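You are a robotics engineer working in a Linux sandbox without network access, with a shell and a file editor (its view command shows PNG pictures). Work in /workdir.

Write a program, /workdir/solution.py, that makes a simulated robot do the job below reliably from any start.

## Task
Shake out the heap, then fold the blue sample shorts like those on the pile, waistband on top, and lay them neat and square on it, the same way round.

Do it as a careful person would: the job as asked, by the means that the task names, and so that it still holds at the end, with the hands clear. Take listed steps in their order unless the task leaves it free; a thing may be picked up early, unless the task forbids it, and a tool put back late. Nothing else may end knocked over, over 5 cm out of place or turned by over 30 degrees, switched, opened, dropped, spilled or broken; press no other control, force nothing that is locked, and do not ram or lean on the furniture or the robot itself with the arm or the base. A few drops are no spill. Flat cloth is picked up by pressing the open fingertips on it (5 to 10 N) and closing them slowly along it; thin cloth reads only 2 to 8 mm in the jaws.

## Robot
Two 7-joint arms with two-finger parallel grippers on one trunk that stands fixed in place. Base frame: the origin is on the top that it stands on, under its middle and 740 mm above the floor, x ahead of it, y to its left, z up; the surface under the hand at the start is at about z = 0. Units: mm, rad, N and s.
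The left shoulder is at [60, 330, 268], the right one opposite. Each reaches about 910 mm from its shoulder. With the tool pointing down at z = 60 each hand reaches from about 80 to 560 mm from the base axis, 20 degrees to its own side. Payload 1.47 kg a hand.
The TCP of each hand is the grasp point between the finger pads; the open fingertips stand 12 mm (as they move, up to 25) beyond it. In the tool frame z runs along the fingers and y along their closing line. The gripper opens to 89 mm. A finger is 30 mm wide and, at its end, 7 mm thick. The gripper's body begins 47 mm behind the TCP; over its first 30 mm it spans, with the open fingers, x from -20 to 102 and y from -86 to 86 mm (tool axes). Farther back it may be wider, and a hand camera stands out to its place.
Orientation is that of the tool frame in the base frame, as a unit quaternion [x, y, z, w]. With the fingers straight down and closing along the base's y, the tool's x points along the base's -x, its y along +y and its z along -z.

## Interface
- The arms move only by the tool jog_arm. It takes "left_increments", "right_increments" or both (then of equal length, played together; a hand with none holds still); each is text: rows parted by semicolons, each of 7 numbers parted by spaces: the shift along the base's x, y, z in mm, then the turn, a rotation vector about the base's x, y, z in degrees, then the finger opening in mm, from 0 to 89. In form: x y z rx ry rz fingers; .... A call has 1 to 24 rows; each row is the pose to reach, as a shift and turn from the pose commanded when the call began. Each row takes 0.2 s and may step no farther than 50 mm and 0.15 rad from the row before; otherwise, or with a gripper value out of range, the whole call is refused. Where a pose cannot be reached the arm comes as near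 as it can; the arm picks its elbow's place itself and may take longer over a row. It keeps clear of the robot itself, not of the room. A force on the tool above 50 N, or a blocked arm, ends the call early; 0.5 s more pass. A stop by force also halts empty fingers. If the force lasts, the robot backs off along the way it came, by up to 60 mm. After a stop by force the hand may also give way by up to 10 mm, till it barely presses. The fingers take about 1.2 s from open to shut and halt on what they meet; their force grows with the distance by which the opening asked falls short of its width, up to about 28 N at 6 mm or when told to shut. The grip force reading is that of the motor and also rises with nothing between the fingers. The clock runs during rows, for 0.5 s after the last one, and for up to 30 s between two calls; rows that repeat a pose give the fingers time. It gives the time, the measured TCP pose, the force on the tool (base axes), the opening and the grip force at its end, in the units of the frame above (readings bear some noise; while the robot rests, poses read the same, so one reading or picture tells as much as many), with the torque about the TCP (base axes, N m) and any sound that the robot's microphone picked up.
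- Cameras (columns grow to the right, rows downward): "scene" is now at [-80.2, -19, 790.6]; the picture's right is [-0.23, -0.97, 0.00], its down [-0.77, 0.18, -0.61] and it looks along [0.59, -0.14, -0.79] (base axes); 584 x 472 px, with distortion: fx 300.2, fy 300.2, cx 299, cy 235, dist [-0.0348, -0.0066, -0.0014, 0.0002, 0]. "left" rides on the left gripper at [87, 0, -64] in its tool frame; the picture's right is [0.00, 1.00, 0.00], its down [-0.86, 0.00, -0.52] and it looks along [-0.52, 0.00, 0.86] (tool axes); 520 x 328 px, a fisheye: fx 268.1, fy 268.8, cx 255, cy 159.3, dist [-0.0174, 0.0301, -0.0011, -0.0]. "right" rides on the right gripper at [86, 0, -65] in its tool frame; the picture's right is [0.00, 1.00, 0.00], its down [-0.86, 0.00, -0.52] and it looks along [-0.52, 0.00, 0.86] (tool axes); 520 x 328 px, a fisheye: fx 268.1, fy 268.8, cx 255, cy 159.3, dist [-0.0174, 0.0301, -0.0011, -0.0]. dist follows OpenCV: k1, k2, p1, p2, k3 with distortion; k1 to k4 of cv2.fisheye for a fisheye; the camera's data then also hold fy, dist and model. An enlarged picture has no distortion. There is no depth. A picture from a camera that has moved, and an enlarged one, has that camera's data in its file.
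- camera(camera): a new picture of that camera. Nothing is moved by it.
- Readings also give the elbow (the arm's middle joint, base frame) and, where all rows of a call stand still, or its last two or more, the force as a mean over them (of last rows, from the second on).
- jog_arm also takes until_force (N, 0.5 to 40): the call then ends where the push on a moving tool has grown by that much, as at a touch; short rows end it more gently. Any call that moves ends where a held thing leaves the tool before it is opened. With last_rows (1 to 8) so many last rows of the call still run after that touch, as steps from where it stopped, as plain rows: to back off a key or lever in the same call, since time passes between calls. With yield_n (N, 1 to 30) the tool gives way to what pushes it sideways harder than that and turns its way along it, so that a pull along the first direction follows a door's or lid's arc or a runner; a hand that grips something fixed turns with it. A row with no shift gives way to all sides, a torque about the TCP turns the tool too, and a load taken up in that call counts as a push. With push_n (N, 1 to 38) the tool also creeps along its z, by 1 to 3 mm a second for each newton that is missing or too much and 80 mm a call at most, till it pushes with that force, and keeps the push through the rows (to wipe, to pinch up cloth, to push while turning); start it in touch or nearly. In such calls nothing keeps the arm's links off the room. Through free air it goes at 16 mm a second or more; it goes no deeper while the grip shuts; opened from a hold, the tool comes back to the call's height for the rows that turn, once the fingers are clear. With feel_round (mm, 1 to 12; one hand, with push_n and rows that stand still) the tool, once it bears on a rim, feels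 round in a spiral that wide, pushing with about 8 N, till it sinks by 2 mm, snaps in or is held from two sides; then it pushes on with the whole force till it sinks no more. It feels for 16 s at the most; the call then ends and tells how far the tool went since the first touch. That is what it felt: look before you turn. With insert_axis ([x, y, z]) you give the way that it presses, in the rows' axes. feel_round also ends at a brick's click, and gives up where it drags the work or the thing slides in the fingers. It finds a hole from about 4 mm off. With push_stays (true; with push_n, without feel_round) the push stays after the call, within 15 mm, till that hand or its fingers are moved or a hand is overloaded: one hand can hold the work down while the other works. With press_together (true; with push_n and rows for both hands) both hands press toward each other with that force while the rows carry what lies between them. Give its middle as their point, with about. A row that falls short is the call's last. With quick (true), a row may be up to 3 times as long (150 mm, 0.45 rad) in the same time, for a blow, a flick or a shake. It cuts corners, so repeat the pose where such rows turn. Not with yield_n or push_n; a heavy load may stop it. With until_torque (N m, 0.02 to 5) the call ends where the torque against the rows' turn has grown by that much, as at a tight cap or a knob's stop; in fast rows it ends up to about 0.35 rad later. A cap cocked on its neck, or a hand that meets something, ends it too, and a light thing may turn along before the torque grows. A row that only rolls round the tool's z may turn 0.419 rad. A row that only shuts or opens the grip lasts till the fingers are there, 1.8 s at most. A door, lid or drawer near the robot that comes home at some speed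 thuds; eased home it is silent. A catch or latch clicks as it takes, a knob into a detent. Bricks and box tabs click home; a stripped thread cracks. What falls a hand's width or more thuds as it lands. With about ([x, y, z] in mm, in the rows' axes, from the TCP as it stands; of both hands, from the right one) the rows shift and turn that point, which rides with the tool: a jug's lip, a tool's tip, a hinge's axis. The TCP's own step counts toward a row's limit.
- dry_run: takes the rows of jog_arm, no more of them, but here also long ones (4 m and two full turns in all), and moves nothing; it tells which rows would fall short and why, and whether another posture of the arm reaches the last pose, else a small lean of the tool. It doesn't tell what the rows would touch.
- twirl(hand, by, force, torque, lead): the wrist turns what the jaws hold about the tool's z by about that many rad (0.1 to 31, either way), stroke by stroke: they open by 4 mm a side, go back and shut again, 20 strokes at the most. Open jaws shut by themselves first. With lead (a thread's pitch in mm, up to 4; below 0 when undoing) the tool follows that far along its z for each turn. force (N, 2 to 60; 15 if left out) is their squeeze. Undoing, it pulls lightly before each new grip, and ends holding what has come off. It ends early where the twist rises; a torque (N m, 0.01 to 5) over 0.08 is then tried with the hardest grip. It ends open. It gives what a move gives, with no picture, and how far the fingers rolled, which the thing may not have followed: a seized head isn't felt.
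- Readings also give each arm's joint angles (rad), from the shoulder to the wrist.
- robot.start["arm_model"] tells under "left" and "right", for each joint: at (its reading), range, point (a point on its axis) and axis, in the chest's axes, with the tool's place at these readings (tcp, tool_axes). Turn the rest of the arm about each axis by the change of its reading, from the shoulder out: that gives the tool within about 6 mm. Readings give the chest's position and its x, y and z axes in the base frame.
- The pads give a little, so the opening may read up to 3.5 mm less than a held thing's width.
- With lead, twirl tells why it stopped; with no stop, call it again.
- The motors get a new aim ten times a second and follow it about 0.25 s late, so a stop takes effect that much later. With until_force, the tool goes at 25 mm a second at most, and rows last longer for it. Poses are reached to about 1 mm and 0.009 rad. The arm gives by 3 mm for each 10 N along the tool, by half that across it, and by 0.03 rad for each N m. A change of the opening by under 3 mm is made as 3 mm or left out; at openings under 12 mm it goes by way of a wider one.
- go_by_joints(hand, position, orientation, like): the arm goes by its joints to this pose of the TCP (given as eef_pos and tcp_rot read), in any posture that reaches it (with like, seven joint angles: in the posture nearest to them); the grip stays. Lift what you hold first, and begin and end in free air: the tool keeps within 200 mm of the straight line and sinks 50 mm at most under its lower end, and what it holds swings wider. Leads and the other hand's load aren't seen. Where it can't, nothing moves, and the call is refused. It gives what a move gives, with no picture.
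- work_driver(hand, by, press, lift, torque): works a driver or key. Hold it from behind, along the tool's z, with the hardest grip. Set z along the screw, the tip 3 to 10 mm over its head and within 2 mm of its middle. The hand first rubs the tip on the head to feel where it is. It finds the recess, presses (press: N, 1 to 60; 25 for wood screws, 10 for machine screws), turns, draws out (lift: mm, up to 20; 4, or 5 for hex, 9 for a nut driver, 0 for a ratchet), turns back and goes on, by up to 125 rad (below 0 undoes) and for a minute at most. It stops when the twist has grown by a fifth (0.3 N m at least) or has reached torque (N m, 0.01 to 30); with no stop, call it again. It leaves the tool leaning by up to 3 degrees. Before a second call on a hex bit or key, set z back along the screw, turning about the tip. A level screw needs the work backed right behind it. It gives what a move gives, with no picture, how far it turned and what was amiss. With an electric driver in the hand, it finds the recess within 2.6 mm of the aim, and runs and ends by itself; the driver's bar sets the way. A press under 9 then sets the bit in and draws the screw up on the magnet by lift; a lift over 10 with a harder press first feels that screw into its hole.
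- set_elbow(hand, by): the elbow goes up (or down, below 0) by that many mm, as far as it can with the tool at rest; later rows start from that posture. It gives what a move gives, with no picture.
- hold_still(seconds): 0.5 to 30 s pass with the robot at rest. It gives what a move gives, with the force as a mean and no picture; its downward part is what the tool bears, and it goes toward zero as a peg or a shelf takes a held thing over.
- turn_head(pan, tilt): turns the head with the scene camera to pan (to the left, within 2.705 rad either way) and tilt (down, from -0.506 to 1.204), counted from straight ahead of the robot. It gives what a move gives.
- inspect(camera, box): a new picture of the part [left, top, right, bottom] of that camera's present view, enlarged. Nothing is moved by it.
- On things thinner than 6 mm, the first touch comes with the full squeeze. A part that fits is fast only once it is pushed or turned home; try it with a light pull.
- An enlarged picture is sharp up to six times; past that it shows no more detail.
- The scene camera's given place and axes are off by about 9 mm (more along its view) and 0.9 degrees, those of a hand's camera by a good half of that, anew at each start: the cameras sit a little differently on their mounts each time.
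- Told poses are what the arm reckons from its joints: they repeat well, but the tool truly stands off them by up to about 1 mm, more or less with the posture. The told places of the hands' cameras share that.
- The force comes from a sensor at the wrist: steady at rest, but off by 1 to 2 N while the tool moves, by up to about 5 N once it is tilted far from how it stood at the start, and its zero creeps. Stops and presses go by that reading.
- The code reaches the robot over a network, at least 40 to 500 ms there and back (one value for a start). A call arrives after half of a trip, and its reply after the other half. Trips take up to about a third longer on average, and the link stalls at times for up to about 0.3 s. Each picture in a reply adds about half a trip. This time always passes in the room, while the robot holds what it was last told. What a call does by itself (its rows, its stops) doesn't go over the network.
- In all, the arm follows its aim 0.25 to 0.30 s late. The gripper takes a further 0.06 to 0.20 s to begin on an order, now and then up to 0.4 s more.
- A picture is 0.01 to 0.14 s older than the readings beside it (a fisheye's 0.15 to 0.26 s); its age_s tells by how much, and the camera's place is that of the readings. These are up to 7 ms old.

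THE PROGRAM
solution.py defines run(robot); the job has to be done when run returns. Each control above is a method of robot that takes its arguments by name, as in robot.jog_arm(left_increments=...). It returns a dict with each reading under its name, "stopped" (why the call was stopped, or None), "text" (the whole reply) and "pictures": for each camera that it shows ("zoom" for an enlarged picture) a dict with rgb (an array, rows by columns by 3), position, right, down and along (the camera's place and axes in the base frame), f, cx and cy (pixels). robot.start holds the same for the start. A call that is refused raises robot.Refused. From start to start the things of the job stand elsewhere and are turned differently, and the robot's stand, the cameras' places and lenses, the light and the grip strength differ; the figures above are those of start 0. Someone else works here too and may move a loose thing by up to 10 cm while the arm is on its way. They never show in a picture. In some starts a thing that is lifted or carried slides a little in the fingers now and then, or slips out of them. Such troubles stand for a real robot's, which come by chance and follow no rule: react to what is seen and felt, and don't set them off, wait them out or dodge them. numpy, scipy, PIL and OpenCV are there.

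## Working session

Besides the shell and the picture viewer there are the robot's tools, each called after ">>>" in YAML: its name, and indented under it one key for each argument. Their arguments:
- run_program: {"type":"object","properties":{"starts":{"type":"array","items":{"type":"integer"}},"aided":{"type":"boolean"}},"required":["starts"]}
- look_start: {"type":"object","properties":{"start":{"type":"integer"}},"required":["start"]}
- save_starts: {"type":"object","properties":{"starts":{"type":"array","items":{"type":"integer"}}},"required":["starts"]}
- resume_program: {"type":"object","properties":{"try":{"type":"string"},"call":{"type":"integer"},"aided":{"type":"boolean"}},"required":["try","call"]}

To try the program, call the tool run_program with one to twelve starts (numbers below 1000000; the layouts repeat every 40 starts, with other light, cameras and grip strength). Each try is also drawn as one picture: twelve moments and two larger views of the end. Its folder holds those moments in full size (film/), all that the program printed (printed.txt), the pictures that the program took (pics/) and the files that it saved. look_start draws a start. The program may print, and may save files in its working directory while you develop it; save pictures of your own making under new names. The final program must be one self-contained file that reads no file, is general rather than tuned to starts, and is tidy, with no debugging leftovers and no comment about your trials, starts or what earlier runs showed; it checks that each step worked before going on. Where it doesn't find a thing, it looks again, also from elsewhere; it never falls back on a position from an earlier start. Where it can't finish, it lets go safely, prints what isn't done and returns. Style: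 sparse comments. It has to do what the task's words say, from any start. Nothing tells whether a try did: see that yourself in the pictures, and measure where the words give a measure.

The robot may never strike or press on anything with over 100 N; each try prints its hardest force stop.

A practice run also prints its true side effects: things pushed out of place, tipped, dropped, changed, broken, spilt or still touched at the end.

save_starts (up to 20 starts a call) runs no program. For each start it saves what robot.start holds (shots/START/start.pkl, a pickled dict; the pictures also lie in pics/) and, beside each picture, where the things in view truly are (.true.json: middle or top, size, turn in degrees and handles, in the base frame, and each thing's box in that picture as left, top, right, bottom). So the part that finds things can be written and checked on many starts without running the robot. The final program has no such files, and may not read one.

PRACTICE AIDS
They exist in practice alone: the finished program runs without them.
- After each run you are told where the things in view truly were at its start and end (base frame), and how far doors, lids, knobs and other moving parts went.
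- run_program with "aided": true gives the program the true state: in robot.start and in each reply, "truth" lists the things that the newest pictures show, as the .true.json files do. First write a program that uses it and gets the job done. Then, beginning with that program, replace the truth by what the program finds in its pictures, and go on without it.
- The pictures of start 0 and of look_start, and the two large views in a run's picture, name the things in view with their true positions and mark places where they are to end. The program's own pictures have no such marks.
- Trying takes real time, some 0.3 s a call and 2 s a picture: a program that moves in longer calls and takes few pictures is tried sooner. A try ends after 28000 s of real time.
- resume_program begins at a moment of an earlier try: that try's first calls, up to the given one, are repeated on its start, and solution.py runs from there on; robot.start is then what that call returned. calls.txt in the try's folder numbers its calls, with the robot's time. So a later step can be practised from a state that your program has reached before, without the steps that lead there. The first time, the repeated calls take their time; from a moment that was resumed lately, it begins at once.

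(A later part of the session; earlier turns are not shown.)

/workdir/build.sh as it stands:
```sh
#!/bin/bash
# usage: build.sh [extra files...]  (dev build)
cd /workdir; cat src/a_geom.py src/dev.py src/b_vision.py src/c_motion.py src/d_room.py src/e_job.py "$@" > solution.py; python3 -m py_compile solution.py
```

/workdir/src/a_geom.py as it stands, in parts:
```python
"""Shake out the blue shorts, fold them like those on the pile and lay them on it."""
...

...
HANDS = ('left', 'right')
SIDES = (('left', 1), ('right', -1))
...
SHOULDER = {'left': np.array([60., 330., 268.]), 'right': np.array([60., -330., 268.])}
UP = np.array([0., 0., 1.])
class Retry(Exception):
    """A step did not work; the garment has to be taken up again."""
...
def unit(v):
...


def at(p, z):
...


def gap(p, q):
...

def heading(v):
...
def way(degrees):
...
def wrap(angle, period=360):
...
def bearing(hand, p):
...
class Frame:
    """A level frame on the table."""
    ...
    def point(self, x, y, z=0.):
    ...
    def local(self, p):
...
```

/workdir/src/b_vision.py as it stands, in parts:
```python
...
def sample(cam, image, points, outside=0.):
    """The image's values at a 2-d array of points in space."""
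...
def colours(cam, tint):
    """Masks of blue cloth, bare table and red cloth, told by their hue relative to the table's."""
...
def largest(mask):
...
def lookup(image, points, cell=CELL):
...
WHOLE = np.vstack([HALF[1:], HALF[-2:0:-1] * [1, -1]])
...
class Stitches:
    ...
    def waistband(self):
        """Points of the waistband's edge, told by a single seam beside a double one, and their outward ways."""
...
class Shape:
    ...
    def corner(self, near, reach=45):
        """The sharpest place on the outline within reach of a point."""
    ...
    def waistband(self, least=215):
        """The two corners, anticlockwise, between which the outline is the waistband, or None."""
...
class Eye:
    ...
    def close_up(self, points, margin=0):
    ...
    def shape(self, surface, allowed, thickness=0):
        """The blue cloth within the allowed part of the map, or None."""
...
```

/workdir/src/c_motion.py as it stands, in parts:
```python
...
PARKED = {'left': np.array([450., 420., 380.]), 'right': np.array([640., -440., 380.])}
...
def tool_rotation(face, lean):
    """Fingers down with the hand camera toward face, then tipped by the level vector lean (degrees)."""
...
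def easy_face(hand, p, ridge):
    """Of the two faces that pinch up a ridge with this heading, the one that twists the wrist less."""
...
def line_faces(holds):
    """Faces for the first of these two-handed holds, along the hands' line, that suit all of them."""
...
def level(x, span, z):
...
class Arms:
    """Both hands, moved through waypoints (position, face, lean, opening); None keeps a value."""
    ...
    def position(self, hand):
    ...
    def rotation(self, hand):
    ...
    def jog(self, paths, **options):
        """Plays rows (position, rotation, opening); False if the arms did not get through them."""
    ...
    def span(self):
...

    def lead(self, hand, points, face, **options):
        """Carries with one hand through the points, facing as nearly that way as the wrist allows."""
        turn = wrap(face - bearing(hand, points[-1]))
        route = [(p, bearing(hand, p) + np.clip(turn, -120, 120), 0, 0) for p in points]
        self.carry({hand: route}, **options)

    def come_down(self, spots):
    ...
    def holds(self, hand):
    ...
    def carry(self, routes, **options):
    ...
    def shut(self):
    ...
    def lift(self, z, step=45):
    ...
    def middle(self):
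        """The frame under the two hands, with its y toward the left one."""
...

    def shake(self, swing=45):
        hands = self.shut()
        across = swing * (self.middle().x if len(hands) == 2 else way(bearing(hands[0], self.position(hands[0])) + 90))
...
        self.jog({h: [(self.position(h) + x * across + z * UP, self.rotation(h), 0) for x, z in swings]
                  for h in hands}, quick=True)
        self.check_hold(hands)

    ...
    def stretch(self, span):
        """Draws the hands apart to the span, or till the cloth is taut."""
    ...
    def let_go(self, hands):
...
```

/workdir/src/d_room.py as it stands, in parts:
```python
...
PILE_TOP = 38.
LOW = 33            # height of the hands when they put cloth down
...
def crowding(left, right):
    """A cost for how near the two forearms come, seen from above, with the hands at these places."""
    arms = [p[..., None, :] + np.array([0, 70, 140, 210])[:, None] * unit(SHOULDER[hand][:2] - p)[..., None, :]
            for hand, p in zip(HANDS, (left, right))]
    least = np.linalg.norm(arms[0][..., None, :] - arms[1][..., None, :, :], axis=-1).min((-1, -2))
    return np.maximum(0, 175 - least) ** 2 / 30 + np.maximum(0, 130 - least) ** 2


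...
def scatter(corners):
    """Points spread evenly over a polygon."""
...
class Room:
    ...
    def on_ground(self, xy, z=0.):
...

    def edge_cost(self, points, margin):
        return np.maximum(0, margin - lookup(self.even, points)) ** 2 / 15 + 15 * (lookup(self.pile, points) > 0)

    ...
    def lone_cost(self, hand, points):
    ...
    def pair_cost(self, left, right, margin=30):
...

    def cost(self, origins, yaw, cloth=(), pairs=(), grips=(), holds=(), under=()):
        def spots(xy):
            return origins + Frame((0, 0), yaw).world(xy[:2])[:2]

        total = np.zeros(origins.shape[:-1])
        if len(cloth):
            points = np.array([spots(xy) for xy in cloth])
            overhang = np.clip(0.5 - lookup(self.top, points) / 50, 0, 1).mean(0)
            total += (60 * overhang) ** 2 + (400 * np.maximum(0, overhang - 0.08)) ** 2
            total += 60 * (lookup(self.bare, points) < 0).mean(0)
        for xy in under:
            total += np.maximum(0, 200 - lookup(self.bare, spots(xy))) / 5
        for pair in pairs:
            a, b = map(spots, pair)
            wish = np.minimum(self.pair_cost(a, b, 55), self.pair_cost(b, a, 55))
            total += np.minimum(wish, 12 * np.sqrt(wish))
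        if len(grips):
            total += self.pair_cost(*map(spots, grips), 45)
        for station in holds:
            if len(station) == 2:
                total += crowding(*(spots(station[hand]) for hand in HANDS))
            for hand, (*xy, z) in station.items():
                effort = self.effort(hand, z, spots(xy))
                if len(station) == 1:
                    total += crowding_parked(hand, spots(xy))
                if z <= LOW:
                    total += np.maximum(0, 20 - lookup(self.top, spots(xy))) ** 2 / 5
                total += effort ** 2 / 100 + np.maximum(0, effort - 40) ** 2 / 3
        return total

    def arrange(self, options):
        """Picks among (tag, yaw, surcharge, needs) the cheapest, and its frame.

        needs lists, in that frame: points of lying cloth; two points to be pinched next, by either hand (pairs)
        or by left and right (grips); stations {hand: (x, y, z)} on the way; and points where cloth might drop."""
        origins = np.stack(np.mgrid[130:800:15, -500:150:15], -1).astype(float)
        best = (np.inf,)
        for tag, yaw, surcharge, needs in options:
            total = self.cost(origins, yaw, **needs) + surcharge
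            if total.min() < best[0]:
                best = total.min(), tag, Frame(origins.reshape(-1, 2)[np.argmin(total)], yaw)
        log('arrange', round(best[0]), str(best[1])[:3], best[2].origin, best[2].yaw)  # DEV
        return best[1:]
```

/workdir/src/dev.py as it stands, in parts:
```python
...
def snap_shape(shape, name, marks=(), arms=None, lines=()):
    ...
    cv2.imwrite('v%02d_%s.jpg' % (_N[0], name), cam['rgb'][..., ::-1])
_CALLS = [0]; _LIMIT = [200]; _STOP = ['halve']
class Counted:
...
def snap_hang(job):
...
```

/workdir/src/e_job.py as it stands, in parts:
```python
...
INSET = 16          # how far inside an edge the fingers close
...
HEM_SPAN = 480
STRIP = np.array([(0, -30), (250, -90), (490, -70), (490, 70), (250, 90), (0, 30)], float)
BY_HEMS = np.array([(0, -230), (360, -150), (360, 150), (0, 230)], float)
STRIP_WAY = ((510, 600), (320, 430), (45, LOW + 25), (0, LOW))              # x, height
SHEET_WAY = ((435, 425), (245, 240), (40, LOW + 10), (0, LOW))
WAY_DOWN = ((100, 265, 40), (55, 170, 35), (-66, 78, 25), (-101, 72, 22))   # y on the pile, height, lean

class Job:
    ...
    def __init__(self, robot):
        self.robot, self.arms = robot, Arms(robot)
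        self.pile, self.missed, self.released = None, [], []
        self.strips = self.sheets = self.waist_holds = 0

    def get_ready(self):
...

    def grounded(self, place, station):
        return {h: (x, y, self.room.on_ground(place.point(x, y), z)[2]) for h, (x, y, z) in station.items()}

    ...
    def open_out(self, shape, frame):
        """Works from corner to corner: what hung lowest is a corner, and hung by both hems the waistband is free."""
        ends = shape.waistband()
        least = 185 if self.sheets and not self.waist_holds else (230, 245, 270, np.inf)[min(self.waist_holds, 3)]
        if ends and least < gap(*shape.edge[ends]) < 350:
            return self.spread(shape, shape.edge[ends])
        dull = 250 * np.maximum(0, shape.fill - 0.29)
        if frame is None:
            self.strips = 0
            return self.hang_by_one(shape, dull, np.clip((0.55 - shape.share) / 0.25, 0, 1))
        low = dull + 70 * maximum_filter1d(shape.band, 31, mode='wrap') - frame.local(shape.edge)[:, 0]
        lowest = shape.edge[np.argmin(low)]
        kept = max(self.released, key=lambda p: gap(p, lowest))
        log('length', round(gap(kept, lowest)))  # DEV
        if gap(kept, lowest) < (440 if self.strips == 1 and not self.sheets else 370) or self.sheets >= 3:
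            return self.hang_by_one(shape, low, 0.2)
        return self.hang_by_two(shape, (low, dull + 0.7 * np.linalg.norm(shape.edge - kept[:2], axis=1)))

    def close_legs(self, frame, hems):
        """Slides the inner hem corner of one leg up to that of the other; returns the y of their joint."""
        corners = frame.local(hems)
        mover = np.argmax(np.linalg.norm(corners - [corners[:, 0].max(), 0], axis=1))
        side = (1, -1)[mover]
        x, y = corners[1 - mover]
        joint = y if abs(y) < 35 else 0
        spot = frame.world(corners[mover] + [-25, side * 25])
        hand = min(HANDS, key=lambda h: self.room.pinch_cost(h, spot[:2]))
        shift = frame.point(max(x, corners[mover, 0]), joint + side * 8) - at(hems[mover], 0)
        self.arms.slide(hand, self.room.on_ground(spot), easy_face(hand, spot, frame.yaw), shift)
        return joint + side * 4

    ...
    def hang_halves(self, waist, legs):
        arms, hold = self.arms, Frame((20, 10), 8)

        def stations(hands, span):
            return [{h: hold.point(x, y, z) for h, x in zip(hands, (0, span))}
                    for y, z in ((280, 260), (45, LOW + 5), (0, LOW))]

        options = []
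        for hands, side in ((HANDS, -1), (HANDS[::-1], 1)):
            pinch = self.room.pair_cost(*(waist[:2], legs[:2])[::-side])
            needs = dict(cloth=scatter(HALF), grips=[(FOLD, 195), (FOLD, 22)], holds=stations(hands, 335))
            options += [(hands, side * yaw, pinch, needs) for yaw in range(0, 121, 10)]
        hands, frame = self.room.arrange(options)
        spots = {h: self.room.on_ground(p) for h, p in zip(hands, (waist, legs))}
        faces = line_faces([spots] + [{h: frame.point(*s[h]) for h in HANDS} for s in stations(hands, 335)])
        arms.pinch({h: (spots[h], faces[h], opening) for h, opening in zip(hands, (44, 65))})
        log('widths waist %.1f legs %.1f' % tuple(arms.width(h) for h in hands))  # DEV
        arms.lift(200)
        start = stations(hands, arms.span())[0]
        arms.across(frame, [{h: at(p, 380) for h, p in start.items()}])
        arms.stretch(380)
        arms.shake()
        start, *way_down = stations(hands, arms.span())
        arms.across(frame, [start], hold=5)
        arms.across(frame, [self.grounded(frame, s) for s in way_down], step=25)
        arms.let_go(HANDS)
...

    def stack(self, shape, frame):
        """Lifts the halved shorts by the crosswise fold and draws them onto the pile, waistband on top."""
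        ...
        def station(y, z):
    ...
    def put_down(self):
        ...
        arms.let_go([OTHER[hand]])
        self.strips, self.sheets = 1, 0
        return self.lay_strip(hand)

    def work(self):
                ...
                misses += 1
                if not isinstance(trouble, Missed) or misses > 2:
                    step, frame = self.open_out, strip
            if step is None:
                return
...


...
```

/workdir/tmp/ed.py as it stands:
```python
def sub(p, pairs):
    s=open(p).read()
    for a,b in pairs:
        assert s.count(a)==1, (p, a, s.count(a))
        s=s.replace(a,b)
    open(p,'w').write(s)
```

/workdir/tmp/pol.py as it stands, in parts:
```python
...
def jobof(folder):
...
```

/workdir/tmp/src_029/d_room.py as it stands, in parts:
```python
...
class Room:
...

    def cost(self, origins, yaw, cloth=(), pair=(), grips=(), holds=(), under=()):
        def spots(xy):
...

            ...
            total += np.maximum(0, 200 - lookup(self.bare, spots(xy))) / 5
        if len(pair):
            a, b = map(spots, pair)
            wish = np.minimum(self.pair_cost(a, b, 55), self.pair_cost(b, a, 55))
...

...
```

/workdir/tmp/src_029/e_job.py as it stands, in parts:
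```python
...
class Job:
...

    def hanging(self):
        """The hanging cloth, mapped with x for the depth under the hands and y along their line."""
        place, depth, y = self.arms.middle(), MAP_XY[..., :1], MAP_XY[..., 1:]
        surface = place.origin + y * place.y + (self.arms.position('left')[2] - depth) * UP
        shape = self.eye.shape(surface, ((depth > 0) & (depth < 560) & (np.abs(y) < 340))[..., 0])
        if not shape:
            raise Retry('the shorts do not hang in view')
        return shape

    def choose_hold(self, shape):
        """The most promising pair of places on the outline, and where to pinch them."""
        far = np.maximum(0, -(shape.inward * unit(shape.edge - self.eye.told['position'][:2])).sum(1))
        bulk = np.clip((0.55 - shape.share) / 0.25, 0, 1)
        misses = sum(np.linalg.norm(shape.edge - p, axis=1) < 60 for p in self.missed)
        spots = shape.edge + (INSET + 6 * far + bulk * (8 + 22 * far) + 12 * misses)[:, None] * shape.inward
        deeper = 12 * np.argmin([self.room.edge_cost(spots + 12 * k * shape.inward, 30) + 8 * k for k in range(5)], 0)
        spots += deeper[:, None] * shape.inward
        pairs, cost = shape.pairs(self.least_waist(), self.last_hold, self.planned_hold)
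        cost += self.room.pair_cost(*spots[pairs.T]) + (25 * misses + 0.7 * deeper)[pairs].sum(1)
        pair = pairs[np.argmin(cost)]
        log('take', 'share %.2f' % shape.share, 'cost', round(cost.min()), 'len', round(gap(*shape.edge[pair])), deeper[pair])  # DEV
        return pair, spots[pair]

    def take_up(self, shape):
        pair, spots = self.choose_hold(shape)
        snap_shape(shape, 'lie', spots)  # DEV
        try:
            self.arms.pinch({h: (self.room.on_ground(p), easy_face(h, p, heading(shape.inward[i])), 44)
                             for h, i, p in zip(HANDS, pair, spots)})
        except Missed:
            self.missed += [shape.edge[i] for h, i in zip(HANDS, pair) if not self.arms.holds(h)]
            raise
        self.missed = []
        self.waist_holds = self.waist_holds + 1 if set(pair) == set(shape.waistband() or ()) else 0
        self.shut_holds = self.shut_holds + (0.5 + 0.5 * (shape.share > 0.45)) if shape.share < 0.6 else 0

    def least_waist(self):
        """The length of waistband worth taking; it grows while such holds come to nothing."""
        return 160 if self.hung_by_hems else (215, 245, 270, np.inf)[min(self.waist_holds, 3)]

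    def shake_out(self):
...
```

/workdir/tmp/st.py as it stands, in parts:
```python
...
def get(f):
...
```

View /workdir/tmp/a.jpg

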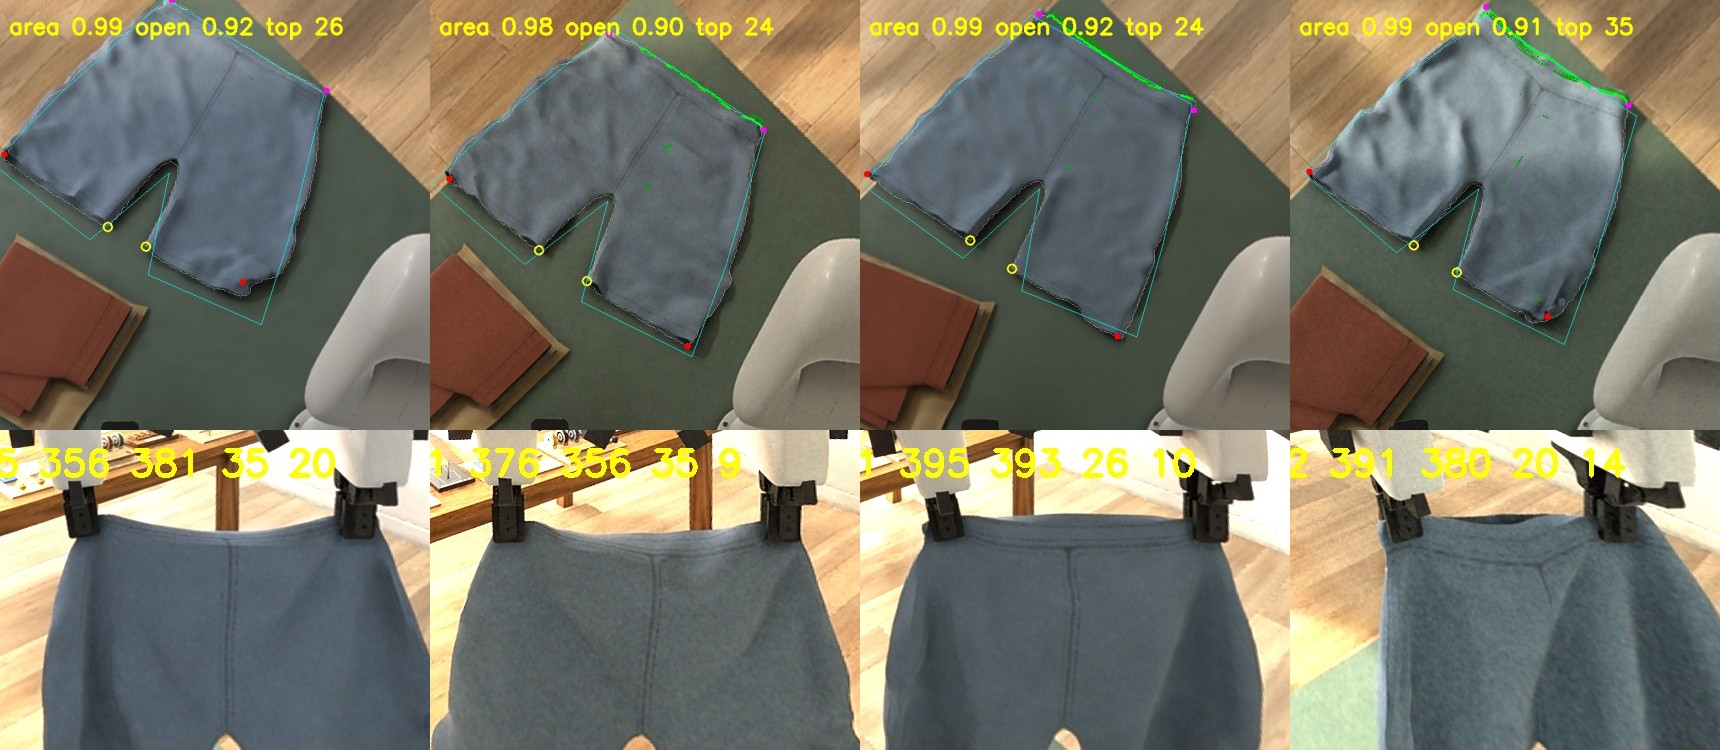

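```bash
cd /workdir; python3 - <<'E'
exec(open('tmp/ed.py').read())
s=open('src/e_job.py').read()
i=s.index("    def grounded(self"); j=s.index("    def close_legs(self")
s=s[:i]+'''    def hanging(self):
        """Points of the hanging cloth: their depth under the hands and their offset to the left."""
        hands = self.arms.shut()
        top = np.mean([self.arms.position(h) for h in hands], 0)
        left = self.arms.middle().y if len(hands) == 2 else way(heading(top - self.eye.told['position']) + 90)
        grid = np.stack(np.mgrid[40:600:5, -280:281:5], -1)
        surface = top + grid @ np.array([-UP, left])
        cam = self.eye.close_up(surface[::8, ::8].reshape(-1, 3))
        points = grid[largest(sample(cam, colours(cam, self.eye.tint)[0], surface) > 0.5)]
        if len(points) < 300:
            raise Retry('the shorts do not hang in view')
        return points

    def pinch(self, spots):
        """Pinches at {hand: (point, face)}, and remembers where the fingers came up empty."""
        try:
            self.arms.pinch({h: (self.room.on_ground(p), face, 44) for h, (p, face) in spots.items()})
        except Missed:
            self.missed += [p for h, (p, _) in spots.items() if not self.arms.holds(h)]
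            raise
        self.missed = []

    def misses_near(self, points):
        return sum((np.linalg.norm(points - p, axis=1) < 70 for p in self.missed), np.zeros(len(points)))

    def pinch_spots(self, shape, bulk):
        """For each place on the outline: where to pinch it, and a surcharge. A thick heap seems larger than it is."""
        far = np.maximum(0, -(shape.inward * unit(shape.edge - self.eye.told['position'][:2])).sum(1))
        misses = self.misses_near(shape.edge)
        spots = shape.edge + (INSET + 6 * far + bulk * (8 + 22 * far) + 12 * misses)[:, None] * shape.inward
        spots, deeper = self.room.off_edges(spots, shape.inward)
        return spots, 25 * misses + 0.7 * deeper

    def shake_out(self, widest):
        """Lifts the cloth over the table with both hands, draws it taut, shakes it and eases it to that span."""
        arms = self.arms
        needs = dict(under=[(0, 0)], holds=[level(45, widest + 60, 520), level(-45, widest + 60, 440)])
        _, place = self.room.arrange([(None, yaw, (yaw / 15) ** 2, needs) for yaw in range(-40, 41, 10)])
        arms.lift(160, step=80)
        arms.across(place, [level(0, min(arms.span(), widest), 520)], step=80, hold=1)
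        arms.stretch(widest + 80)
        arms.shake(ease=max(0, arms.span() - widest))
        snap_hang(self)  # DEV

    def lay(self, cloth, length, pair, sides=None, face=0, step=112):
        """Draws the hanging cloth onto the table; returns a frame with its x toward the trailing edge.

        The quick start leaves the lowest edge behind, so that it does not tuck under."""
        arms, hands = self.arms, self.arms.shut()
        options = []
        for (side, extra), (scale, haste) in product((sides or {1: 0}).items(), ((1, 0), (0.85, 30))):
            start = scale * min(length + 85, 540)
            way_down = ((start, length + 40), (start - 95, length + 5), (60, 95), (0, LOW))
            if len(hands) == 2:
                stations = [level(side * x, min(arms.span(), 400 + x), z) for x, z in way_down]
                yaws = {yaw: (yaw / 15) ** 2 for yaw in range(-60, 61, 6)}
            else:
                stations = [{hands[0]: (x, 0, z)} for x, z in way_down]
                yaws = dict.fromkeys(range(-180, 180, 10), 0)
            needs = dict(cloth=cloth * [side, 1], pair=np.array(pair) * [side, 1], holds=stations)
            options += [((side, stations), yaw, extra + haste + cost, needs) for yaw, cost in yaws.items()]
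        (side, (start, first, *way_down)), place = self.room.arrange(options)
        log('lay side', side, 'L', round(length), np.array(pair).astype(int).tolist())  # DEV
        move = arms.across if len(hands) == 2 else partial(arms.lead, face=place.yaw + face)
        above = {h: at(p, max(p[2], min(470, arms.position(h)[2]))) for h, p in start.items()}
        move(place, [above], step=70)
        move(place, [start], hold=4)
        move(place, [first, self.room.raised(place, way_down[0])], step=step)
        move(place, [self.room.raised(place, way_down[1])], step=30)
        self.released = [arms.position(h) for h in hands]
        arms.let_go(hands)
        return Frame(place.origin, place.yaw + 90 - 90 * side)

    def lay_strip(self, length, face=0):
        reach = min(length, 500) - 35
        return self.lay(scatter(STRIP) * [reach / 500, 1], length, [(10, 0), (reach - 15, 0)], face=face)

    def hang_by_one(self, shape, wish, bulk):
        """Lets the cloth hang from one point, so that it untangles, and lays it in a strip."""
        arms = self.arms
        spots, cost = self.pinch_spots(shape, bulk)
        cost = np.array([cost + wish + self.room.lone_cost(hand, spots) for hand in HANDS])
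        which, i = np.unravel_index(np.argmin(cost), cost.shape)
        hand, inward = HANDS[which], heading(shape.inward[i])
        log('take one %.2f' % shape.share, hand)  # DEV
        snap_shape(shape, 'lie', [spots[i]])  # DEV
        face = easy_face(hand, spots[i], inward)
        needs = dict(under=[(0, 0)], holds=[{hand: (0, 0, z)} for z in (600, 500)])
        _, place = self.room.arrange([(None, 0, 0, needs)], near=(520, -100))
        self.pinch({hand: (spots[i], face)})
        self.holds.append('one')
        arms.lift(200, step=80)
        arms.lead(place, [{hand: (0, 0, 600)}], face, step=80, hold=1)
        arms.shake()
        snap_hang(self)  # DEV
        return self.open_out, self.lay_strip(np.clip(self.hanging()[:, 0].max(), 250, 560), face - inward)

    def hang_by_two(self, shape, wishes):
        """Lets the cloth hang from two corners and lays it so that the next two come to lie within reach."""
        spots, cost = self.pinch_spots(shape, 0.2)
        some = np.arange(0, len(spots), 3)
        left, right = (some[k].ravel() for k in np.indices((len(some),) * 2))
        cost = (np.minimum(wishes[0][left] + wishes[1][right], wishes[1][left] + wishes[0][right])
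                + cost[left] + cost[right] + self.room.pair_cost(spots[left], spots[right]))
        pair = left[np.argmin(cost)], right[np.argmin(cost)]
        log('take two %.2f' % shape.share, round(gap(*spots[list(pair)])))  # DEV
        snap_shape(shape, 'lie', spots[list(pair)])  # DEV
        self.pinch({h: (spots[i], easy_face(h, spots[i], heading(shape.inward[i]))) for h, i in zip(HANDS, pair)})
        self.holds.append('two')
        self.shake_out(HEM_SPAN)
        points = self.hanging()
        depth, y = points.T
        length, low = np.clip(depth.max(), 330, 430), y[depth > depth.max() - 90]
        if np.ptp(low) > 200:
            pair = [(310, low.mean() + 125), (310, low.mean() - 125)]
        else:
            pair = [(length - 40, low.mean()), (10, -np.sign(low.mean()) * min(200, self.arms.span() / 2))]
        cloth = points[::len(points) // 60] * [min(1, 370 / depth.max()), 1]
        return self.open_out, self.lay(cloth, length, pair, {1: 0, -1: 0})

    def waist_hold(self, shape):
        """Where left and right pinch the ends of the waistband and to which side the legs lie, or None."""
        ends = shape.waistband()
        repeats = len(list(takewhile('waist'.__eq__, self.holds[::-1])))
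        if ends is None or shape.share < (0.5, 0.75, 0.85, np.inf)[repeats] or self.misses_near(ends).max() > 1:
            return None
        along = unit(ends[1] - ends[0])
        down, inward = along @ [[0, 1], [-1, 0]], np.array([along, -along])
        spots = ends + 18 * inward + 24 * down + 10 * self.misses_near(ends)[:, None] * (inward + down)
        spots, _ = self.room.off_edges(spots, inward)
        cost, side = min((self.room.pair_cost(*spots[::side]), side) for side in (1, -1))
        log('waist cost', round(cost), round(gap(*ends)), round(gap(*spots)))  # DEV
        return (spots[::side], side) if cost < 200 and gap(*spots) > 175 else None

    def spread(self, shape, spots, side):
        """Takes both ends of the waistband and draws the shorts out flat, the same side up."""
        log('take waist %.2f' % shape.share, round(gap(*spots)), 'side', side)  # DEV
        snap_shape(shape, 'lie', spots)  # DEV
        hold = {h: at(p, 0) for h, p in zip(HANDS, spots)}
        faces = line_faces([hold, {h: np.array(p) for h, p in level(400, 260, 0).items()}])
        self.pinch({h: (p, faces[h]) for h, p in zip(HANDS, spots)})
        self.holds.append('waist')
        self.shake_out(300)
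        return self.halve, self.lay(scatter(WHOLE) - [25, 0], 375, [(-10, 0), (345, 0)], {side: 0, -side: 150}, step=28)

    def open_out(self, shape, frame):
        """Works from corner to corner: what hung lowest is a corner, and hung by both hems the waistband is free."""
        hold = self.waist_hold(shape)
        if hold:
            return self.spread(shape, *hold)
        dull = 250 * np.maximum(0, shape.fill - 0.29)
        if frame is None:
            self.holds = []
            return self.hang_by_one(shape, dull, np.clip((0.55 - shape.share) / 0.25, 0, 1))
        x, y = frame.local(shape.edge).T
        low = dull + 70 * maximum_filter1d(shape.band, 31, mode='wrap') - x
        lowest = shape.edge[np.argmin(low)]
        kept = max(self.released, key=lambda p: gap(p, lowest))
        log('length', round(gap(kept, lowest)))  # DEV
        untangled = self.holds[::-1].index('one') if 'one' in self.holds else len(self.holds)
        if untangled > 4 or gap(kept, lowest) < (440 if self.holds == ['one'] else 370):
            return self.hang_by_one(shape, low, 0.2)
        if self.holds[-1] == 'waist':
            return self.hang_by_two(shape, (low - y, low + y))
        return self.hang_by_two(shape, (low, dull + 0.7 * np.linalg.norm(shape.edge - kept[:2], axis=1)))

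'''+s[j:]
open('src/e_job.py','w').write(s)
sub('src/e_job.py',[
('''        self.pile, self.missed, self.released = None, [], []
        self.strips = self.sheets = self.waist_holds = 0
''','''        self.pile = None
        self.holds, self.missed, self.released = [], [], []
'''),
('''STRIP = np.array([(0, -30), (250, -90), (490, -70), (490, 70), (250, 90), (0, 30)], float)
BY_HEMS = np.array([(0, -230), (360, -150), (360, 150), (0, 230)], float)
STRIP_WAY = ((510, 600), (320, 430), (45, LOW + 25), (0, LOW))              # x, height
SHEET_WAY = ((435, 425), (245, 240), (40, LOW + 10), (0, LOW))
''','''STRIP = np.array([(0, -40), (250, -100), (520, -80), (520, 80), (250, 100), (0, 40)], float)
'''),
('''        ends = shape.waistband()
        if ends and 240 < gap(*shape.edge[ends]) < 330:
            left, right = shape.edge[ends]
        else:
            left, right = (shape.corner(frame.point(0, y), 55) for y in (145, -145))
''','''        left, right = (shape.corner(frame.point(-15, y), 55) for y in (145, -145))
'''),
('''[self.grounded(frame, s) for s in way_down], step=25)''','''[self.room.raised(frame, s) for s in way_down], step=25)'''),
('''        self.strips, self.sheets = 1, 0
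        return self.lay_strip(hand)
''','''        self.holds = ['one']
        arms.lift(max(300, arms.position(hand)[2]))
        return self.lay_strip(520)
'''),
('''                if not isinstance(trouble, Missed) or misses > 2:
                    step, frame = self.open_out, strip
''','''                if not isinstance(trouble, Missed) or misses > 2:
                    step, frame = self.open_out, strip or (frame if step == self.halve else None)
'''),
])
sub('src/a_geom.py',[("from itertools import permutations, product","from functools import partial\nfrom itertools import permutations, product, takewhile")])
sub('src/c_motion.py',[
('''    def shake(self, swing=45):
        hands = self.shut()
        across = swing * (self.middle().x if len(hands) == 2 else way(bearing(hands[0], self.position(hands[0])) + 90))
        swings = [(-1, -80), (1, 0), (-1, -80), (1, 0), (0, -80)] + [(0, 0)] * 3
        self.jog({h: [(self.position(h) + x * across + z * UP, self.rotation(h), 0) for x, z in swings]
                  for h in hands}, quick=True)
''','''    def shake(self, ease=0):
        """Shakes up and down and to and fro; the hands pump toward each other and end that much closer."""
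        hands = self.shut()
        place = self.middle() if len(hands) == 2 else Frame((0, 0), bearing(hands[0], self.position(hands[0])) + 90)
        swings = [(-45, 0.6, -80), (45, 0.15, 0), (-45, 0.6, -80), (45, 0.15, 0), (0, 0.6, -80)] + [(0, 0.5, 0)] * 3
        self.jog({h: [(self.position(h) + place.point(x, -side * y * ease, z) - place.origin, self.rotation(h), 0)
                      for x, y, z in swings] for h, side in SIDES if h in hands}, quick=True)
'''),
('''    def lead(self, hand, points, face, **options):
        """Carries with one hand through the points, facing as nearly that way as the wrist allows."""
        turn = wrap(face - bearing(hand, points[-1]))
        route = [(p, bearing(hand, p) + np.clip(turn, -120, 120), 0, 0) for p in points]
        self.carry({hand: route}, **options)
''','''    def lead(self, place, stations, face, **options):
        """Carries with one hand through stations, facing at the place's origin as nearly that way as it can."""
        hand, = stations[0]
        twist = np.clip(wrap(face - bearing(hand, place.origin)), -120, 120)
        points = [place.point(*station[hand]) for station in stations]
        self.carry({hand: [(p, bearing(hand, p) + twist, 0, 0) for p in points]}, **options)
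'''),
])
sub('src/d_room.py',[
('''    arms = [p[..., None, :] + np.array([0, 70, 140, 210])[:, None] * unit(SHOULDER[hand][:2] - p)[..., None, :]
            for hand, p in zip(HANDS, (left, right))]
    least = np.linalg.norm(arms[0][..., None, :] - arms[1][..., None, :, :], axis=-1).min((-1, -2))
''','''    back, higher = np.array([0, 70, 140, 210, 300, 390]), np.array([0, 0, 0, 0, 30, 30])
    arms = [p[..., None, :] + back[:, None] * unit(SHOULDER[hand][:2] - p)[..., None, :]
            for hand, p in zip(HANDS, (left, right))]
    distance = np.linalg.norm(arms[0][..., None, :] - arms[1][..., None, :, :], axis=-1)
    least = (distance + higher + higher[:, None]).min((-1, -2))
'''),
("cloth=(), pairs=(), grips=()","cloth=(), pair=(), grips=()"),
("        for pair in pairs:\n","        if len(pair):\n"),
("(pairs)","(pair)"),
('''    def edge_cost(self''','''    def raised(self, place, station):
        """The station, higher by the pile's height where a hand is near the pile."""
        return {hand: (x, y, z + PILE_TOP * np.clip(lookup(self.pile, place.point(x, y)) / 30 + 3.3, 0, 1))
                for hand, (x, y, z) in station.items()}

    def off_edges(self, spots, ways):
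        """The spots, moved along their ways to where the ground is even, and how far they moved."""
        shift = 12 * np.argmin([self.edge_cost(spots + 12 * k * ways, 30) + 8 * k for k in range(5)], 0)
        return spots + shift[:, None] * ways, shift

    def edge_cost(self'''),
("    def arrange(self, options):","    def arrange(self, options, near=None):"),
("            total = self.cost(origins, yaw, **needs) + surcharge\n","            total = self.cost(origins, yaw, **needs) + surcharge\n            if near:\n                total += np.linalg.norm(origins - near, axis=-1) / 20\n"),
])
sub('src/dev.py',[("_LIMIT = [200]; _STOP = ['halve']","_LIMIT = [260]; _STOP = []")])
E
./build.sh; cat > tmp/fake.py <<'E'
# a dry run of the motion code against a fake robot, with saved shapes for the looks
exec(open('/workdir/tmp/pol.py').read().split("if  __name__")[0])
import re,time
class Fake:
    class Refused(Exception): pass
    def __init__(s):
        s.r={'clock':0,'stopped':None,'text':''}
        for h in HANDS: s.r.update({h+'_eef_pos':PARKED[h],h+'_tcp_rot':tool_rotation(bearing(h,PARKED[h]),np.zeros(3)).as_quat(),h+'_width':89,h+'_grip_force':20,h+'_contact_force':[0,0,0],h+'_joint angles':[0]*7,h+'_elbow':[0,0,0]})
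        s.start=dict(s.r)
    def jog_arm(s,**k):
        for h in HANDS:
            if h+'_increments' in k:
                R=np.array([[float(v) for v in r.split()] for r in k[h+'_increments'].split(';')]); assert len(R)<=24
                d=np.linalg.norm(np.diff(np.vstack([[0]*3,R[:,:3]]),axis=0),axis=1).max(); assert d<=(150 if k.get('quick') else 50),d
                q=Rot.from_rotvec(np.vstack([[0]*3,R[:,3:6]]),degrees=True); a=(q[1:]*q[:-1].inv()).magnitude().max(); assert a<=(0.45 if k.get('quick') else 0.15),a
                s.r[h+'_eef_pos']=s.r[h+'_eef_pos']+R[-1,:3]; s.r[h+'_tcp_rot']=(q[-1]*Rot.from_quat(s.r[h+'_tcp_rot'])).as_quat(); s.r[h+'_width']=max(4,R[-1,6])
        s.r['clock']+=0.6+0.2*len(R); return dict(s.r)
log=lambda *a:None; log_jog=lambda *a:None; snap_shape=snap_hang=snap_half=lambda *a,**k:None
if __name__=='__main__':
  for folder in sys.argv[1:]:
    j=jobof('/workdir/runs/'+folder); j.robot=Fake(); t=j.arms.table; j.arms=j.room.arms=Arms(j.robot); j.arms.table=t
    j.hanging=lambda:np.array([(d,y) for d in range(40,370,5) for y in range(-140,141,5)])
    log=lambda *a:print('  ',*a); frame=None
    for f in sorted(glob.glob('/workdir/runs/'+folder+'/v*_lie.pkl')):
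        t0=time.time(); c=j.robot.r['clock']; step,frame=j.open_out(get(f),frame); print(f[-12:],step.__name__,j.holds,'%.1f s cpu, %.0f s'%(time.time()-t0,j.robot.r['clock']-c))
    log=lambda *a:None
E
python3 tmp/fake.py 030_start1 030_start32
```

```text
   take one 0.28 left
   arrange 24 Non [505. -80.   0.] 0.0
   arrange 0 (1, [ 325. -185.    0.] 60.0
   lay side 1 L 365 [[10, 0], [315, 0]]
/v01_lie.pkl open_out ['one'] 2.3 s cpu, 21 s
   length 327
   take one 0.39 left
   arrange 24 Non [505. -80.   0.] 0.0
   arrange 0 (1, [ 325. -185.    0.] 60.0
   lay side 1 L 365 [[10, 0], [315, 0]]
/v03_lie.pkl open_out ['one', 'one'] 2.2 s cpu, 22 s
   length 398
   take two 0.53 362
   arrange 2 Non [ 490. -125.    0.] 10.0
   arrange 23 (1, [ 295. -140.    0.] 18.0
   lay side 1 L 365 [[310, 125], [310, -125]]
/v05_lie.pkl open_out ['one', 'one', 'two'] 3.0 s cpu, 23 s
   waist cost 0 259 223
   take waist 0.55 223 side -1
   twists [60, 120]
   arrange 3 Non [505. -95.   0.] 10.0
   arrange 45 (-1 [ 670. -200.    0.] -36.0
   lay side -1 L 375 [[-10, 0], [345, 0]]
/v07_lie.pkl halve ['one', 'one', 'two', 'waist'] 3.5 s cpu, 27 s
   length 578
   take two 0.71 202
   arrange 2 Non [ 490. -125.    0.] 10.0
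   arrange 23 (1, [ 295. -140.    0.] 18.0
   lay side 1 L 365 [[310, 125], [310, -125]]
/v09_lie.pkl open_out ['one', 'one', 'two', 'waist', 'two'] 3.0 s cpu, 26 s
   take one 0.29 left
   arrange 26 Non [ 280. -140.    0.] 0.0
   arrange 0 (1, [ 370. -230.    0.] 70.0
   lay side 1 L 365 [[10, 0], [315, 0]]
/v01_lie.pkl open_out ['one'] 2.4 s cpu, 21 s
   length 209
   take one 0.31 left
   arrange 26 Non [ 280. -140.    0.] 0.0
   arrange 0 (1, [ 370. -230.    0.] 70.0
   lay side 1 L 365 [[10, 0], [315, 0]]
/v03_lie.pkl open_out ['one', 'one'] 2.4 s cpu, 21 s
   length 424
   take two 0.39 405
   arrange 1 Non [ 355. -185.    0.] 0.0
   arrange 39 (1, [190.  -5.   0.] 0.0
   lay side 1 L 365 [[310, 125], [310, -125]]
/v05_lie.pkl open_out ['one', 'one', 'two'] 3.1 s cpu, 24 s
   length 371
   take two 0.59 322
   arrange 1 Non [ 355. -185.    0.] 0.0
   arrange 39 (1, [190.  -5.   0.] 0.0
   lay side 1 L 365 [[310, 125], [310, -125]]
/v07_lie.pkl open_out ['one', 'one', 'two', 'two'] 3.1 s cpu, 32 s
   waist cost 0 288 252
   take waist 0.62 252 side -1
   twists [120, 60]
   arrange 1 Non [ 355. -185.    0.] 0.0
   arrange 143 (-1 [520.  -5.   0.] 0.0
   lay side -1 L 375 [[-10, 0], [345, 0]]
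/v09_lie.pkl halve ['one', 'one', 'two', 'two', 'waist'] 3.5 s cpu, 25 s
```

```bash
cd /workdir; python3 - <<'E'
exec(open('tmp/ed.py').read())
sub('src/d_room.py',[("            total += np.maximum(0, 200 - lookup(self.bare, spots(xy))) / 5\n","            total += np.maximum(0, 180 - lookup(self.top, spots(xy))) / 3 + 10 * (lookup(self.bare, spots(xy)) < 100)\n")])
E
./build.sh; python3 tmp/fake.py 030_start22 | grep arrange | head -5
```

```text
   arrange 18 Non [ 355. -110.    0.] 0.0
   arrange 12 (1, [190. -95.   0.] 10.0
   arrange 0 Non [ 325. -200.    0.] 0.0
   arrange 64 (1, [190.  55.   0.] -12.0
   arrange 0 Non [ 325. -200.    0.] 0.0
```

>>> run_program:
  starts: [0,2,3,5,9,12,14,22,29,33,35,36]
  aided: true

```text
start 0: the program ran to its end; ended at 270 s after 141 calls; force stops 0; side effects: none; picture: runs/032_start0/film.png
truly, at the start (base frame, mm): blue sample shorts middle [486.0, -188.0, 32.0], its own corners (two of the hem, then the upper outer ends) [[429.0, -188.0, 1.0], [538.0, -258.0, 2.0], [548.0, -199.0, 2.0], [459.0, -96.0, 1.0]], the middle of its top edge [565.0, -115.0, 4.0], 23% lying open; folded shorts middle [239.0, 113.0, 30.0], turned 153.0 degrees; folded shorts middle [242.0, 105.0, 14.0], turned 151.0 degrees; sample board middle [241.0, 107.0, 3.0], turned 152.0 degrees; graded nest leaflet middle [541.0, -827.0, 120.0], turned 135.0 degrees
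truly, at the end (base frame, mm): blue sample shorts middle [515.0, 22.0, 24.0], its own corners (two of the hem, then the upper outer ends) [[559.0, -61.0, 1.0], [566.0, -79.0, 2.0], [535.0, -70.0, 4.0], [486.0, -44.0, 10.0]], the middle of its top edge [440.0, -64.0, 1.0], 18% lying open
Trying again: the hands did not get where they should.
The shorts lie folded on the pile.

start 2: the program ran to its end; ended at 292 s after 153 calls; force stops 0; side effects: none; picture: runs/032_start2/film.png
truly, at the start (base frame, mm): blue sample shorts middle [317.0, -167.0, 28.0], its own corners (two of the hem, then the upper outer ends) [[313.0, -135.0, 1.0], [321.0, -231.0, 1.0], [310.0, -221.0, 15.0], [281.0, -198.0, 1.0]], the middle of its top edge [335.0, -247.0, 41.0], 24% lying open
truly, at the end (base frame, mm): blue sample shorts middle [352.0, -31.0, 8.0], its own corners (two of the hem, then the upper outer ends) [[181.0, 184.0, 6.0], [203.0, -236.0, 2.0], [490.0, -203.0, 10.0], [535.0, 99.0, 14.0]], the middle of its top edge [529.0, -53.0, 2.0], 69% lying open; folded shorts middle [375.0, 301.0, 30.0], turned 93.0 degrees; folded shorts middle [370.0, 295.0, 14.0], turned 90.0 degrees; sample board middle [371.0, 296.0, 3.0], turned 91.0 degrees
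Trying again: the shorts do not lie flat.
Trying again: the shorts do not lie flat.
The shorts lie folded on the pile.

start 3: the program ran to its end; ended at 270 s after 116 calls; force stops 0; side effects: none; picture: runs/032_start3/film.png
truly, at the start (base frame, mm): blue sample shorts middle [311.0, -177.0, 32.0], its own corners (two of the hem, then the upper outer ends) [[271.0, -136.0, 1.0], [299.0, -263.0, 2.0], [348.0, -228.0, 2.0], [358.0, -92.0, 1.0]], the middle of its top edge [419.0, -180.0, 4.0], 23% lying open; folded shorts middle [306.0, 154.0, 30.0], turned 82.0 degrees; folded shorts middle [299.0, 148.0, 14.0], turned 80.0 degrees; sample board middle [301.0, 149.0, 3.0], turned 81.0 degrees
truly, at the end (base frame, mm): blue sample shorts middle [320.0, 21.0, 26.0], its own corners (two of the hem, then the upper outer ends) [[169.0, -205.0, 33.0], [178.0, 238.0, 6.0], [435.0, 161.0, 7.0], [474.0, -107.0, 11.0]], the middle of its top edge [488.0, 26.0, 2.0], 62% lying open
The shorts lie folded on the pile.

start 5: the program ran to its end; ended at 266 s after 160 calls; force stops 0; side effects: none; picture: runs/032_start5/film.png
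truly, at the start (base frame, mm): blue sample shorts middle [522.0, -134.0, 32.0], its own corners (two of the hem, then the upper outer ends) [[579.0, -134.0, 1.0], [469.0, -64.0, 2.0], [460.0, -123.0, 2.0], [548.0, -226.0, 1.0]], the middle of its top edge [443.0, -207.0, 4.0], 23% lying open; folded shorts middle [288.0, 97.0, 30.0], turned 146.0 degrees; folded shorts middle [290.0, 89.0, 14.0], turned 143.0 degrees; sample board middle [290.0, 90.0, 3.0], turned 145.0 degrees; graded nest leaflet middle [578.0, -791.0, 120.0], turned 135.0 degrees
truly, at the end (base frame, mm): blue sample shorts middle [481.0, -68.0, 9.0], its own corners (two of the hem, then the upper outer ends) [[506.0, 227.0, 11.0], [189.0, -83.0, 21.0], [497.0, -294.0, 7.0], [704.0, -103.0, 8.0]], the middle of its top edge [607.0, -194.0, 1.0], 87% lying open
Trying again: a corner is not where it should be.
Trying again: the legs do not stay together.
The shorts lie folded on the pile.

start 9: the program ran to its end; ended at 269 s after 137 calls; force stops 0; side effects: none; picture: runs/032_start9/film.png
truly, at the start (base frame, mm): blue sample shorts middle [522.0, -133.0, 32.0], its own corners (two of the hem, then the upper outer ends) [[579.0, -134.0, 1.0], [470.0, -64.0, 2.0], [460.0, -123.0, 2.0], [549.0, -226.0, 1.0]], the middle of its top edge [443.0, -207.0, 4.0], 23% lying open; folded shorts middle [255.0, 119.0, 30.0], turned 116.0 degrees; folded shorts middle [253.0, 111.0, 14.0], turned 113.0 degrees; sample board middle [253.0, 113.0, 3.0], turned 115.0 degrees
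truly, at the end (base frame, mm): blue sample shorts middle [418.0, -252.0, 10.0], its own corners (two of the hem, then the upper outer ends) [[578.0, -210.0, 11.0], [352.0, 17.0, 36.0], [554.0, -275.0, 6.0], [413.0, -482.0, 22.0]], the middle of its top edge [495.0, -380.0, 3.0], 55% lying open
Trying again: one leg lies over the other.
The shorts lie folded on the pile.

start 12: the program ran to its end; ended at 285 s after 129 calls; force stops 0; side effects: none; picture: runs/032_start12/film.png
truly, at the start (base frame, mm): blue sample shorts middle [486.0, -169.0, 32.0], its own corners (two of the hem, then the upper outer ends) [[544.0, -169.0, 1.0], [434.0, -99.0, 2.0], [424.0, -158.0, 2.0], [513.0, -261.0, 1.0]], the middle of its top edge [408.0, -242.0, 4.0], 23% lying open; folded shorts middle [197.0, 114.0, 30.0], turned 134.0 degrees; graded nest leaflet middle [543.0, -826.0, 120.0], turned 135.0 degrees; folded shorts middle [197.0, 106.0, 14.0], turned 131.0 degrees; sample board middle [197.0, 108.0, 3.0], turned 133.0 degrees
truly, at the end (base frame, mm): blue sample shorts middle [324.0, -175.0, 21.0], its own corners (two of the hem, then the upper outer ends) [[194.0, 57.0, 51.0], [383.0, -181.0, 1.0], [331.0, -325.0, 11.0], [397.0, -216.0, 53.0]], the middle of its top edge [448.0, -243.0, 20.0], 45% lying open
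The shorts lie folded on the pile.

start 14: the program ran to its end; ended at 265 s after 138 calls; force stops 0; side effects: none; picture: runs/032_start14/film.png
truly, at the start (base frame, mm): blue sample shorts middle [486.0, -169.0, 32.0], its own corners (two of the hem, then the upper outer ends) [[544.0, -169.0, 1.0], [434.0, -99.0, 2.0], [424.0, -158.0, 2.0], [513.0, -261.0, 1.0]], the middle of its top edge [408.0, -242.0, 4.0], 23% lying open; graded nest leaflet middle [543.0, -826.0, 120.0], turned 135.0 degrees; folded shorts middle [185.0, 159.0, 30.0], turned 140.0 degrees; folded shorts middle [186.0, 151.0, 14.0], turned 137.0 degrees
truly, at the end (base frame, mm): blue sample shorts middle [372.0, -131.0, 18.0], its own corners (two of the hem, then the upper outer ends) [[174.0, 91.0, 50.0], [422.0, -366.0, 9.0], [449.0, -155.0, 4.0], [482.0, -50.0, 1.0]], the middle of its top edge [450.0, -126.0, 1.0], 58% lying open
Trying again: one leg lies over the other.
The shorts lie folded on the pile.

start 22: the program ran to its end; ended at 295 s after 144 calls; force stops 4, the hardest at 70 N; side effects: none; picture: runs/032_start22/film.png
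truly, at the start (base frame, mm): blue sample shorts middle [325.0, -163.0, 32.0], its own corners (two of the hem, then the upper outer ends) [[365.0, -204.0, 1.0], [337.0, -77.0, 2.0], [288.0, -112.0, 2.0], [278.0, -248.0, 1.0]], the middle of its top edge [217.0, -160.0, 4.0], 23% lying open; folded shorts middle [316.0, 148.0, 30.0], turned 105.0 degrees; folded shorts middle [312.0, 140.0, 14.0], turned 102.0 degrees; sample board middle [313.0, 142.0, 3.0], turned 104.0 degrees
truly, at the end (base frame, mm): blue sample shorts middle [475.0, 221.0, 17.0], its own corners (two of the hem, then the upper outer ends) [[421.0, 431.0, 1.0], [452.0, -99.0, 15.0], [475.0, 254.0, 17.0], [480.0, 413.0, 15.0]], the middle of its top edge [586.0, 320.0, 4.0], 50% lying open
Trying again: the hands did not get where they should.
Trying again: the hands did not get where they should.
The shorts lie folded on the pile.

start 29: the program ran to its end; ended at 287 s after 172 calls; force stops 0; side effects: none; picture: runs/032_start29/film.png
truly, at the start (base frame, mm): blue sample shorts middle [451.0, -152.0, 32.0], its own corners (two of the hem, then the upper outer ends) [[394.0, -152.0, 1.0], [504.0, -222.0, 2.0], [513.0, -162.0, 2.0], [424.0, -59.0, 1.0]], the middle of its top edge [530.0, -79.0, 4.0], 23% lying open; folded shorts middle [214.0, 80.0, 30.0], turned 142.0 degrees; folded shorts middle [215.0, 72.0, 14.0], turned 140.0 degrees; sample board middle [215.0, 74.0, 3.0], turned 141.0 degrees; graded nest leaflet middle [507.0, -790.0, 120.0], turned 135.0 degrees
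truly, at the end (base frame, mm): blue sample shorts middle [462.0, 18.0, 20.0], its own corners (two of the hem, then the upper outer ends) [[521.0, 165.0, -1.0], [507.0, -139.0, 1.0], [368.0, 69.0, 90.0], [455.0, 180.0, 15.0]], the middle of its top edge [387.0, 121.0, 14.0], 37% lying open
The shorts lie folded on the pile.

start 33: the program ran to its end; ended at 287 s after 171 calls; force stops 0; side effects: none; picture: runs/032_start33/film.png
truly, at the start (base frame, mm): blue sample shorts middle [488.0, -180.0, 28.0], its own corners (two of the hem, then the upper outer ends) [[515.0, -200.0, 1.0], [441.0, -138.0, 1.0], [456.0, -137.0, 15.0], [493.0, -132.0, 1.0]], the middle of its top edge [420.0, -137.0, 41.0], 24% lying open; folded shorts middle [206.0, 128.0, 30.0], turned 136.0 degrees; folded shorts middle [206.0, 119.0, 14.0], turned 134.0 degrees; sample board middle [206.0, 121.0, 3.0], turned 135.0 degrees
truly, at the end (base frame, mm): blue sample shorts middle [339.0, -67.0, 24.0], its own corners (two of the hem, then the upper outer ends) [[283.0, -346.0, 13.0], [261.0, 95.0, 47.0], [387.0, 115.0, 7.0], [407.0, -110.0, 1.0]], the middle of its top edge [456.0, -16.0, 5.0], 49% lying open
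The shorts lie folded on the pile.

start 35: the program ran to its end; ended at 280 s after 151 calls; force stops 2, the hardest at 61 N; side effects: none; picture: runs/032_start35/film.png
truly, at the start (base frame, mm): blue sample shorts middle [325.0, -163.0, 32.0], its own corners (two of the hem, then the upper outer ends) [[365.0, -204.0, 1.0], [337.0, -77.0, 2.0], [288.0, -112.0, 2.0], [278.0, -248.0, 1.0]], the middle of its top edge [217.0, -160.0, 4.0], 23% lying open; folded shorts middle [313.0, 160.0, 30.0], turned 93.0 degrees; folded shorts middle [308.0, 154.0, 14.0], turned 90.0 degrees; sample board middle [309.0, 155.0, 3.0], turned 92.0 degrees
truly, at the end (base frame, mm): blue sample shorts middle [431.0, 101.0, 27.0], its own corners (two of the hem, then the upper outer ends) [[442.0, 303.0, 3.0], [458.0, 341.0, 14.0], [466.0, -18.0, 13.0], [437.0, -23.0, 3.0]], the middle of its top edge [439.0, -107.0, 8.0], 44% lying open
Trying again: the hands did not get where they should.
The shorts lie folded on the pile.

start 36: the program ran to its end; ended at 299 s after 159 calls; force stops 0; side effects: none; picture: runs/032_start36/film.png
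truly, at the start (base frame, mm): blue sample shorts middle [319.0, -173.0, 28.0], its own corners (two of the hem, then the upper outer ends) [[323.0, -205.0, 1.0], [315.0, -109.0, 1.0], [326.0, -119.0, 15.0], [355.0, -142.0, 1.0]], the middle of its top edge [301.0, -93.0, 41.0], 24% lying open; folded shorts middle [310.0, 218.0, 30.0], turned 76.0 degrees; folded shorts middle [303.0, 214.0, 14.0], turned 73.0 degrees; sample board middle [304.0, 215.0, 3.0], turned 75.0 degrees
truly, at the end (base frame, mm): blue sample shorts middle [401.0, -1.0, 13.0], its own corners (two of the hem, then the upper outer ends) [[144.0, -80.0, 16.0], [414.0, -260.0, 4.0], [611.0, 73.0, -27.0], [378.0, 216.0, 44.0]], the middle of its top edge [498.0, 148.0, 4.0], 80% lying open; folded shorts middle [309.0, 218.0, 30.0], turned 76.0 degrees
Trying again: one leg lies over the other.
The shorts lie folded on the pile.
```

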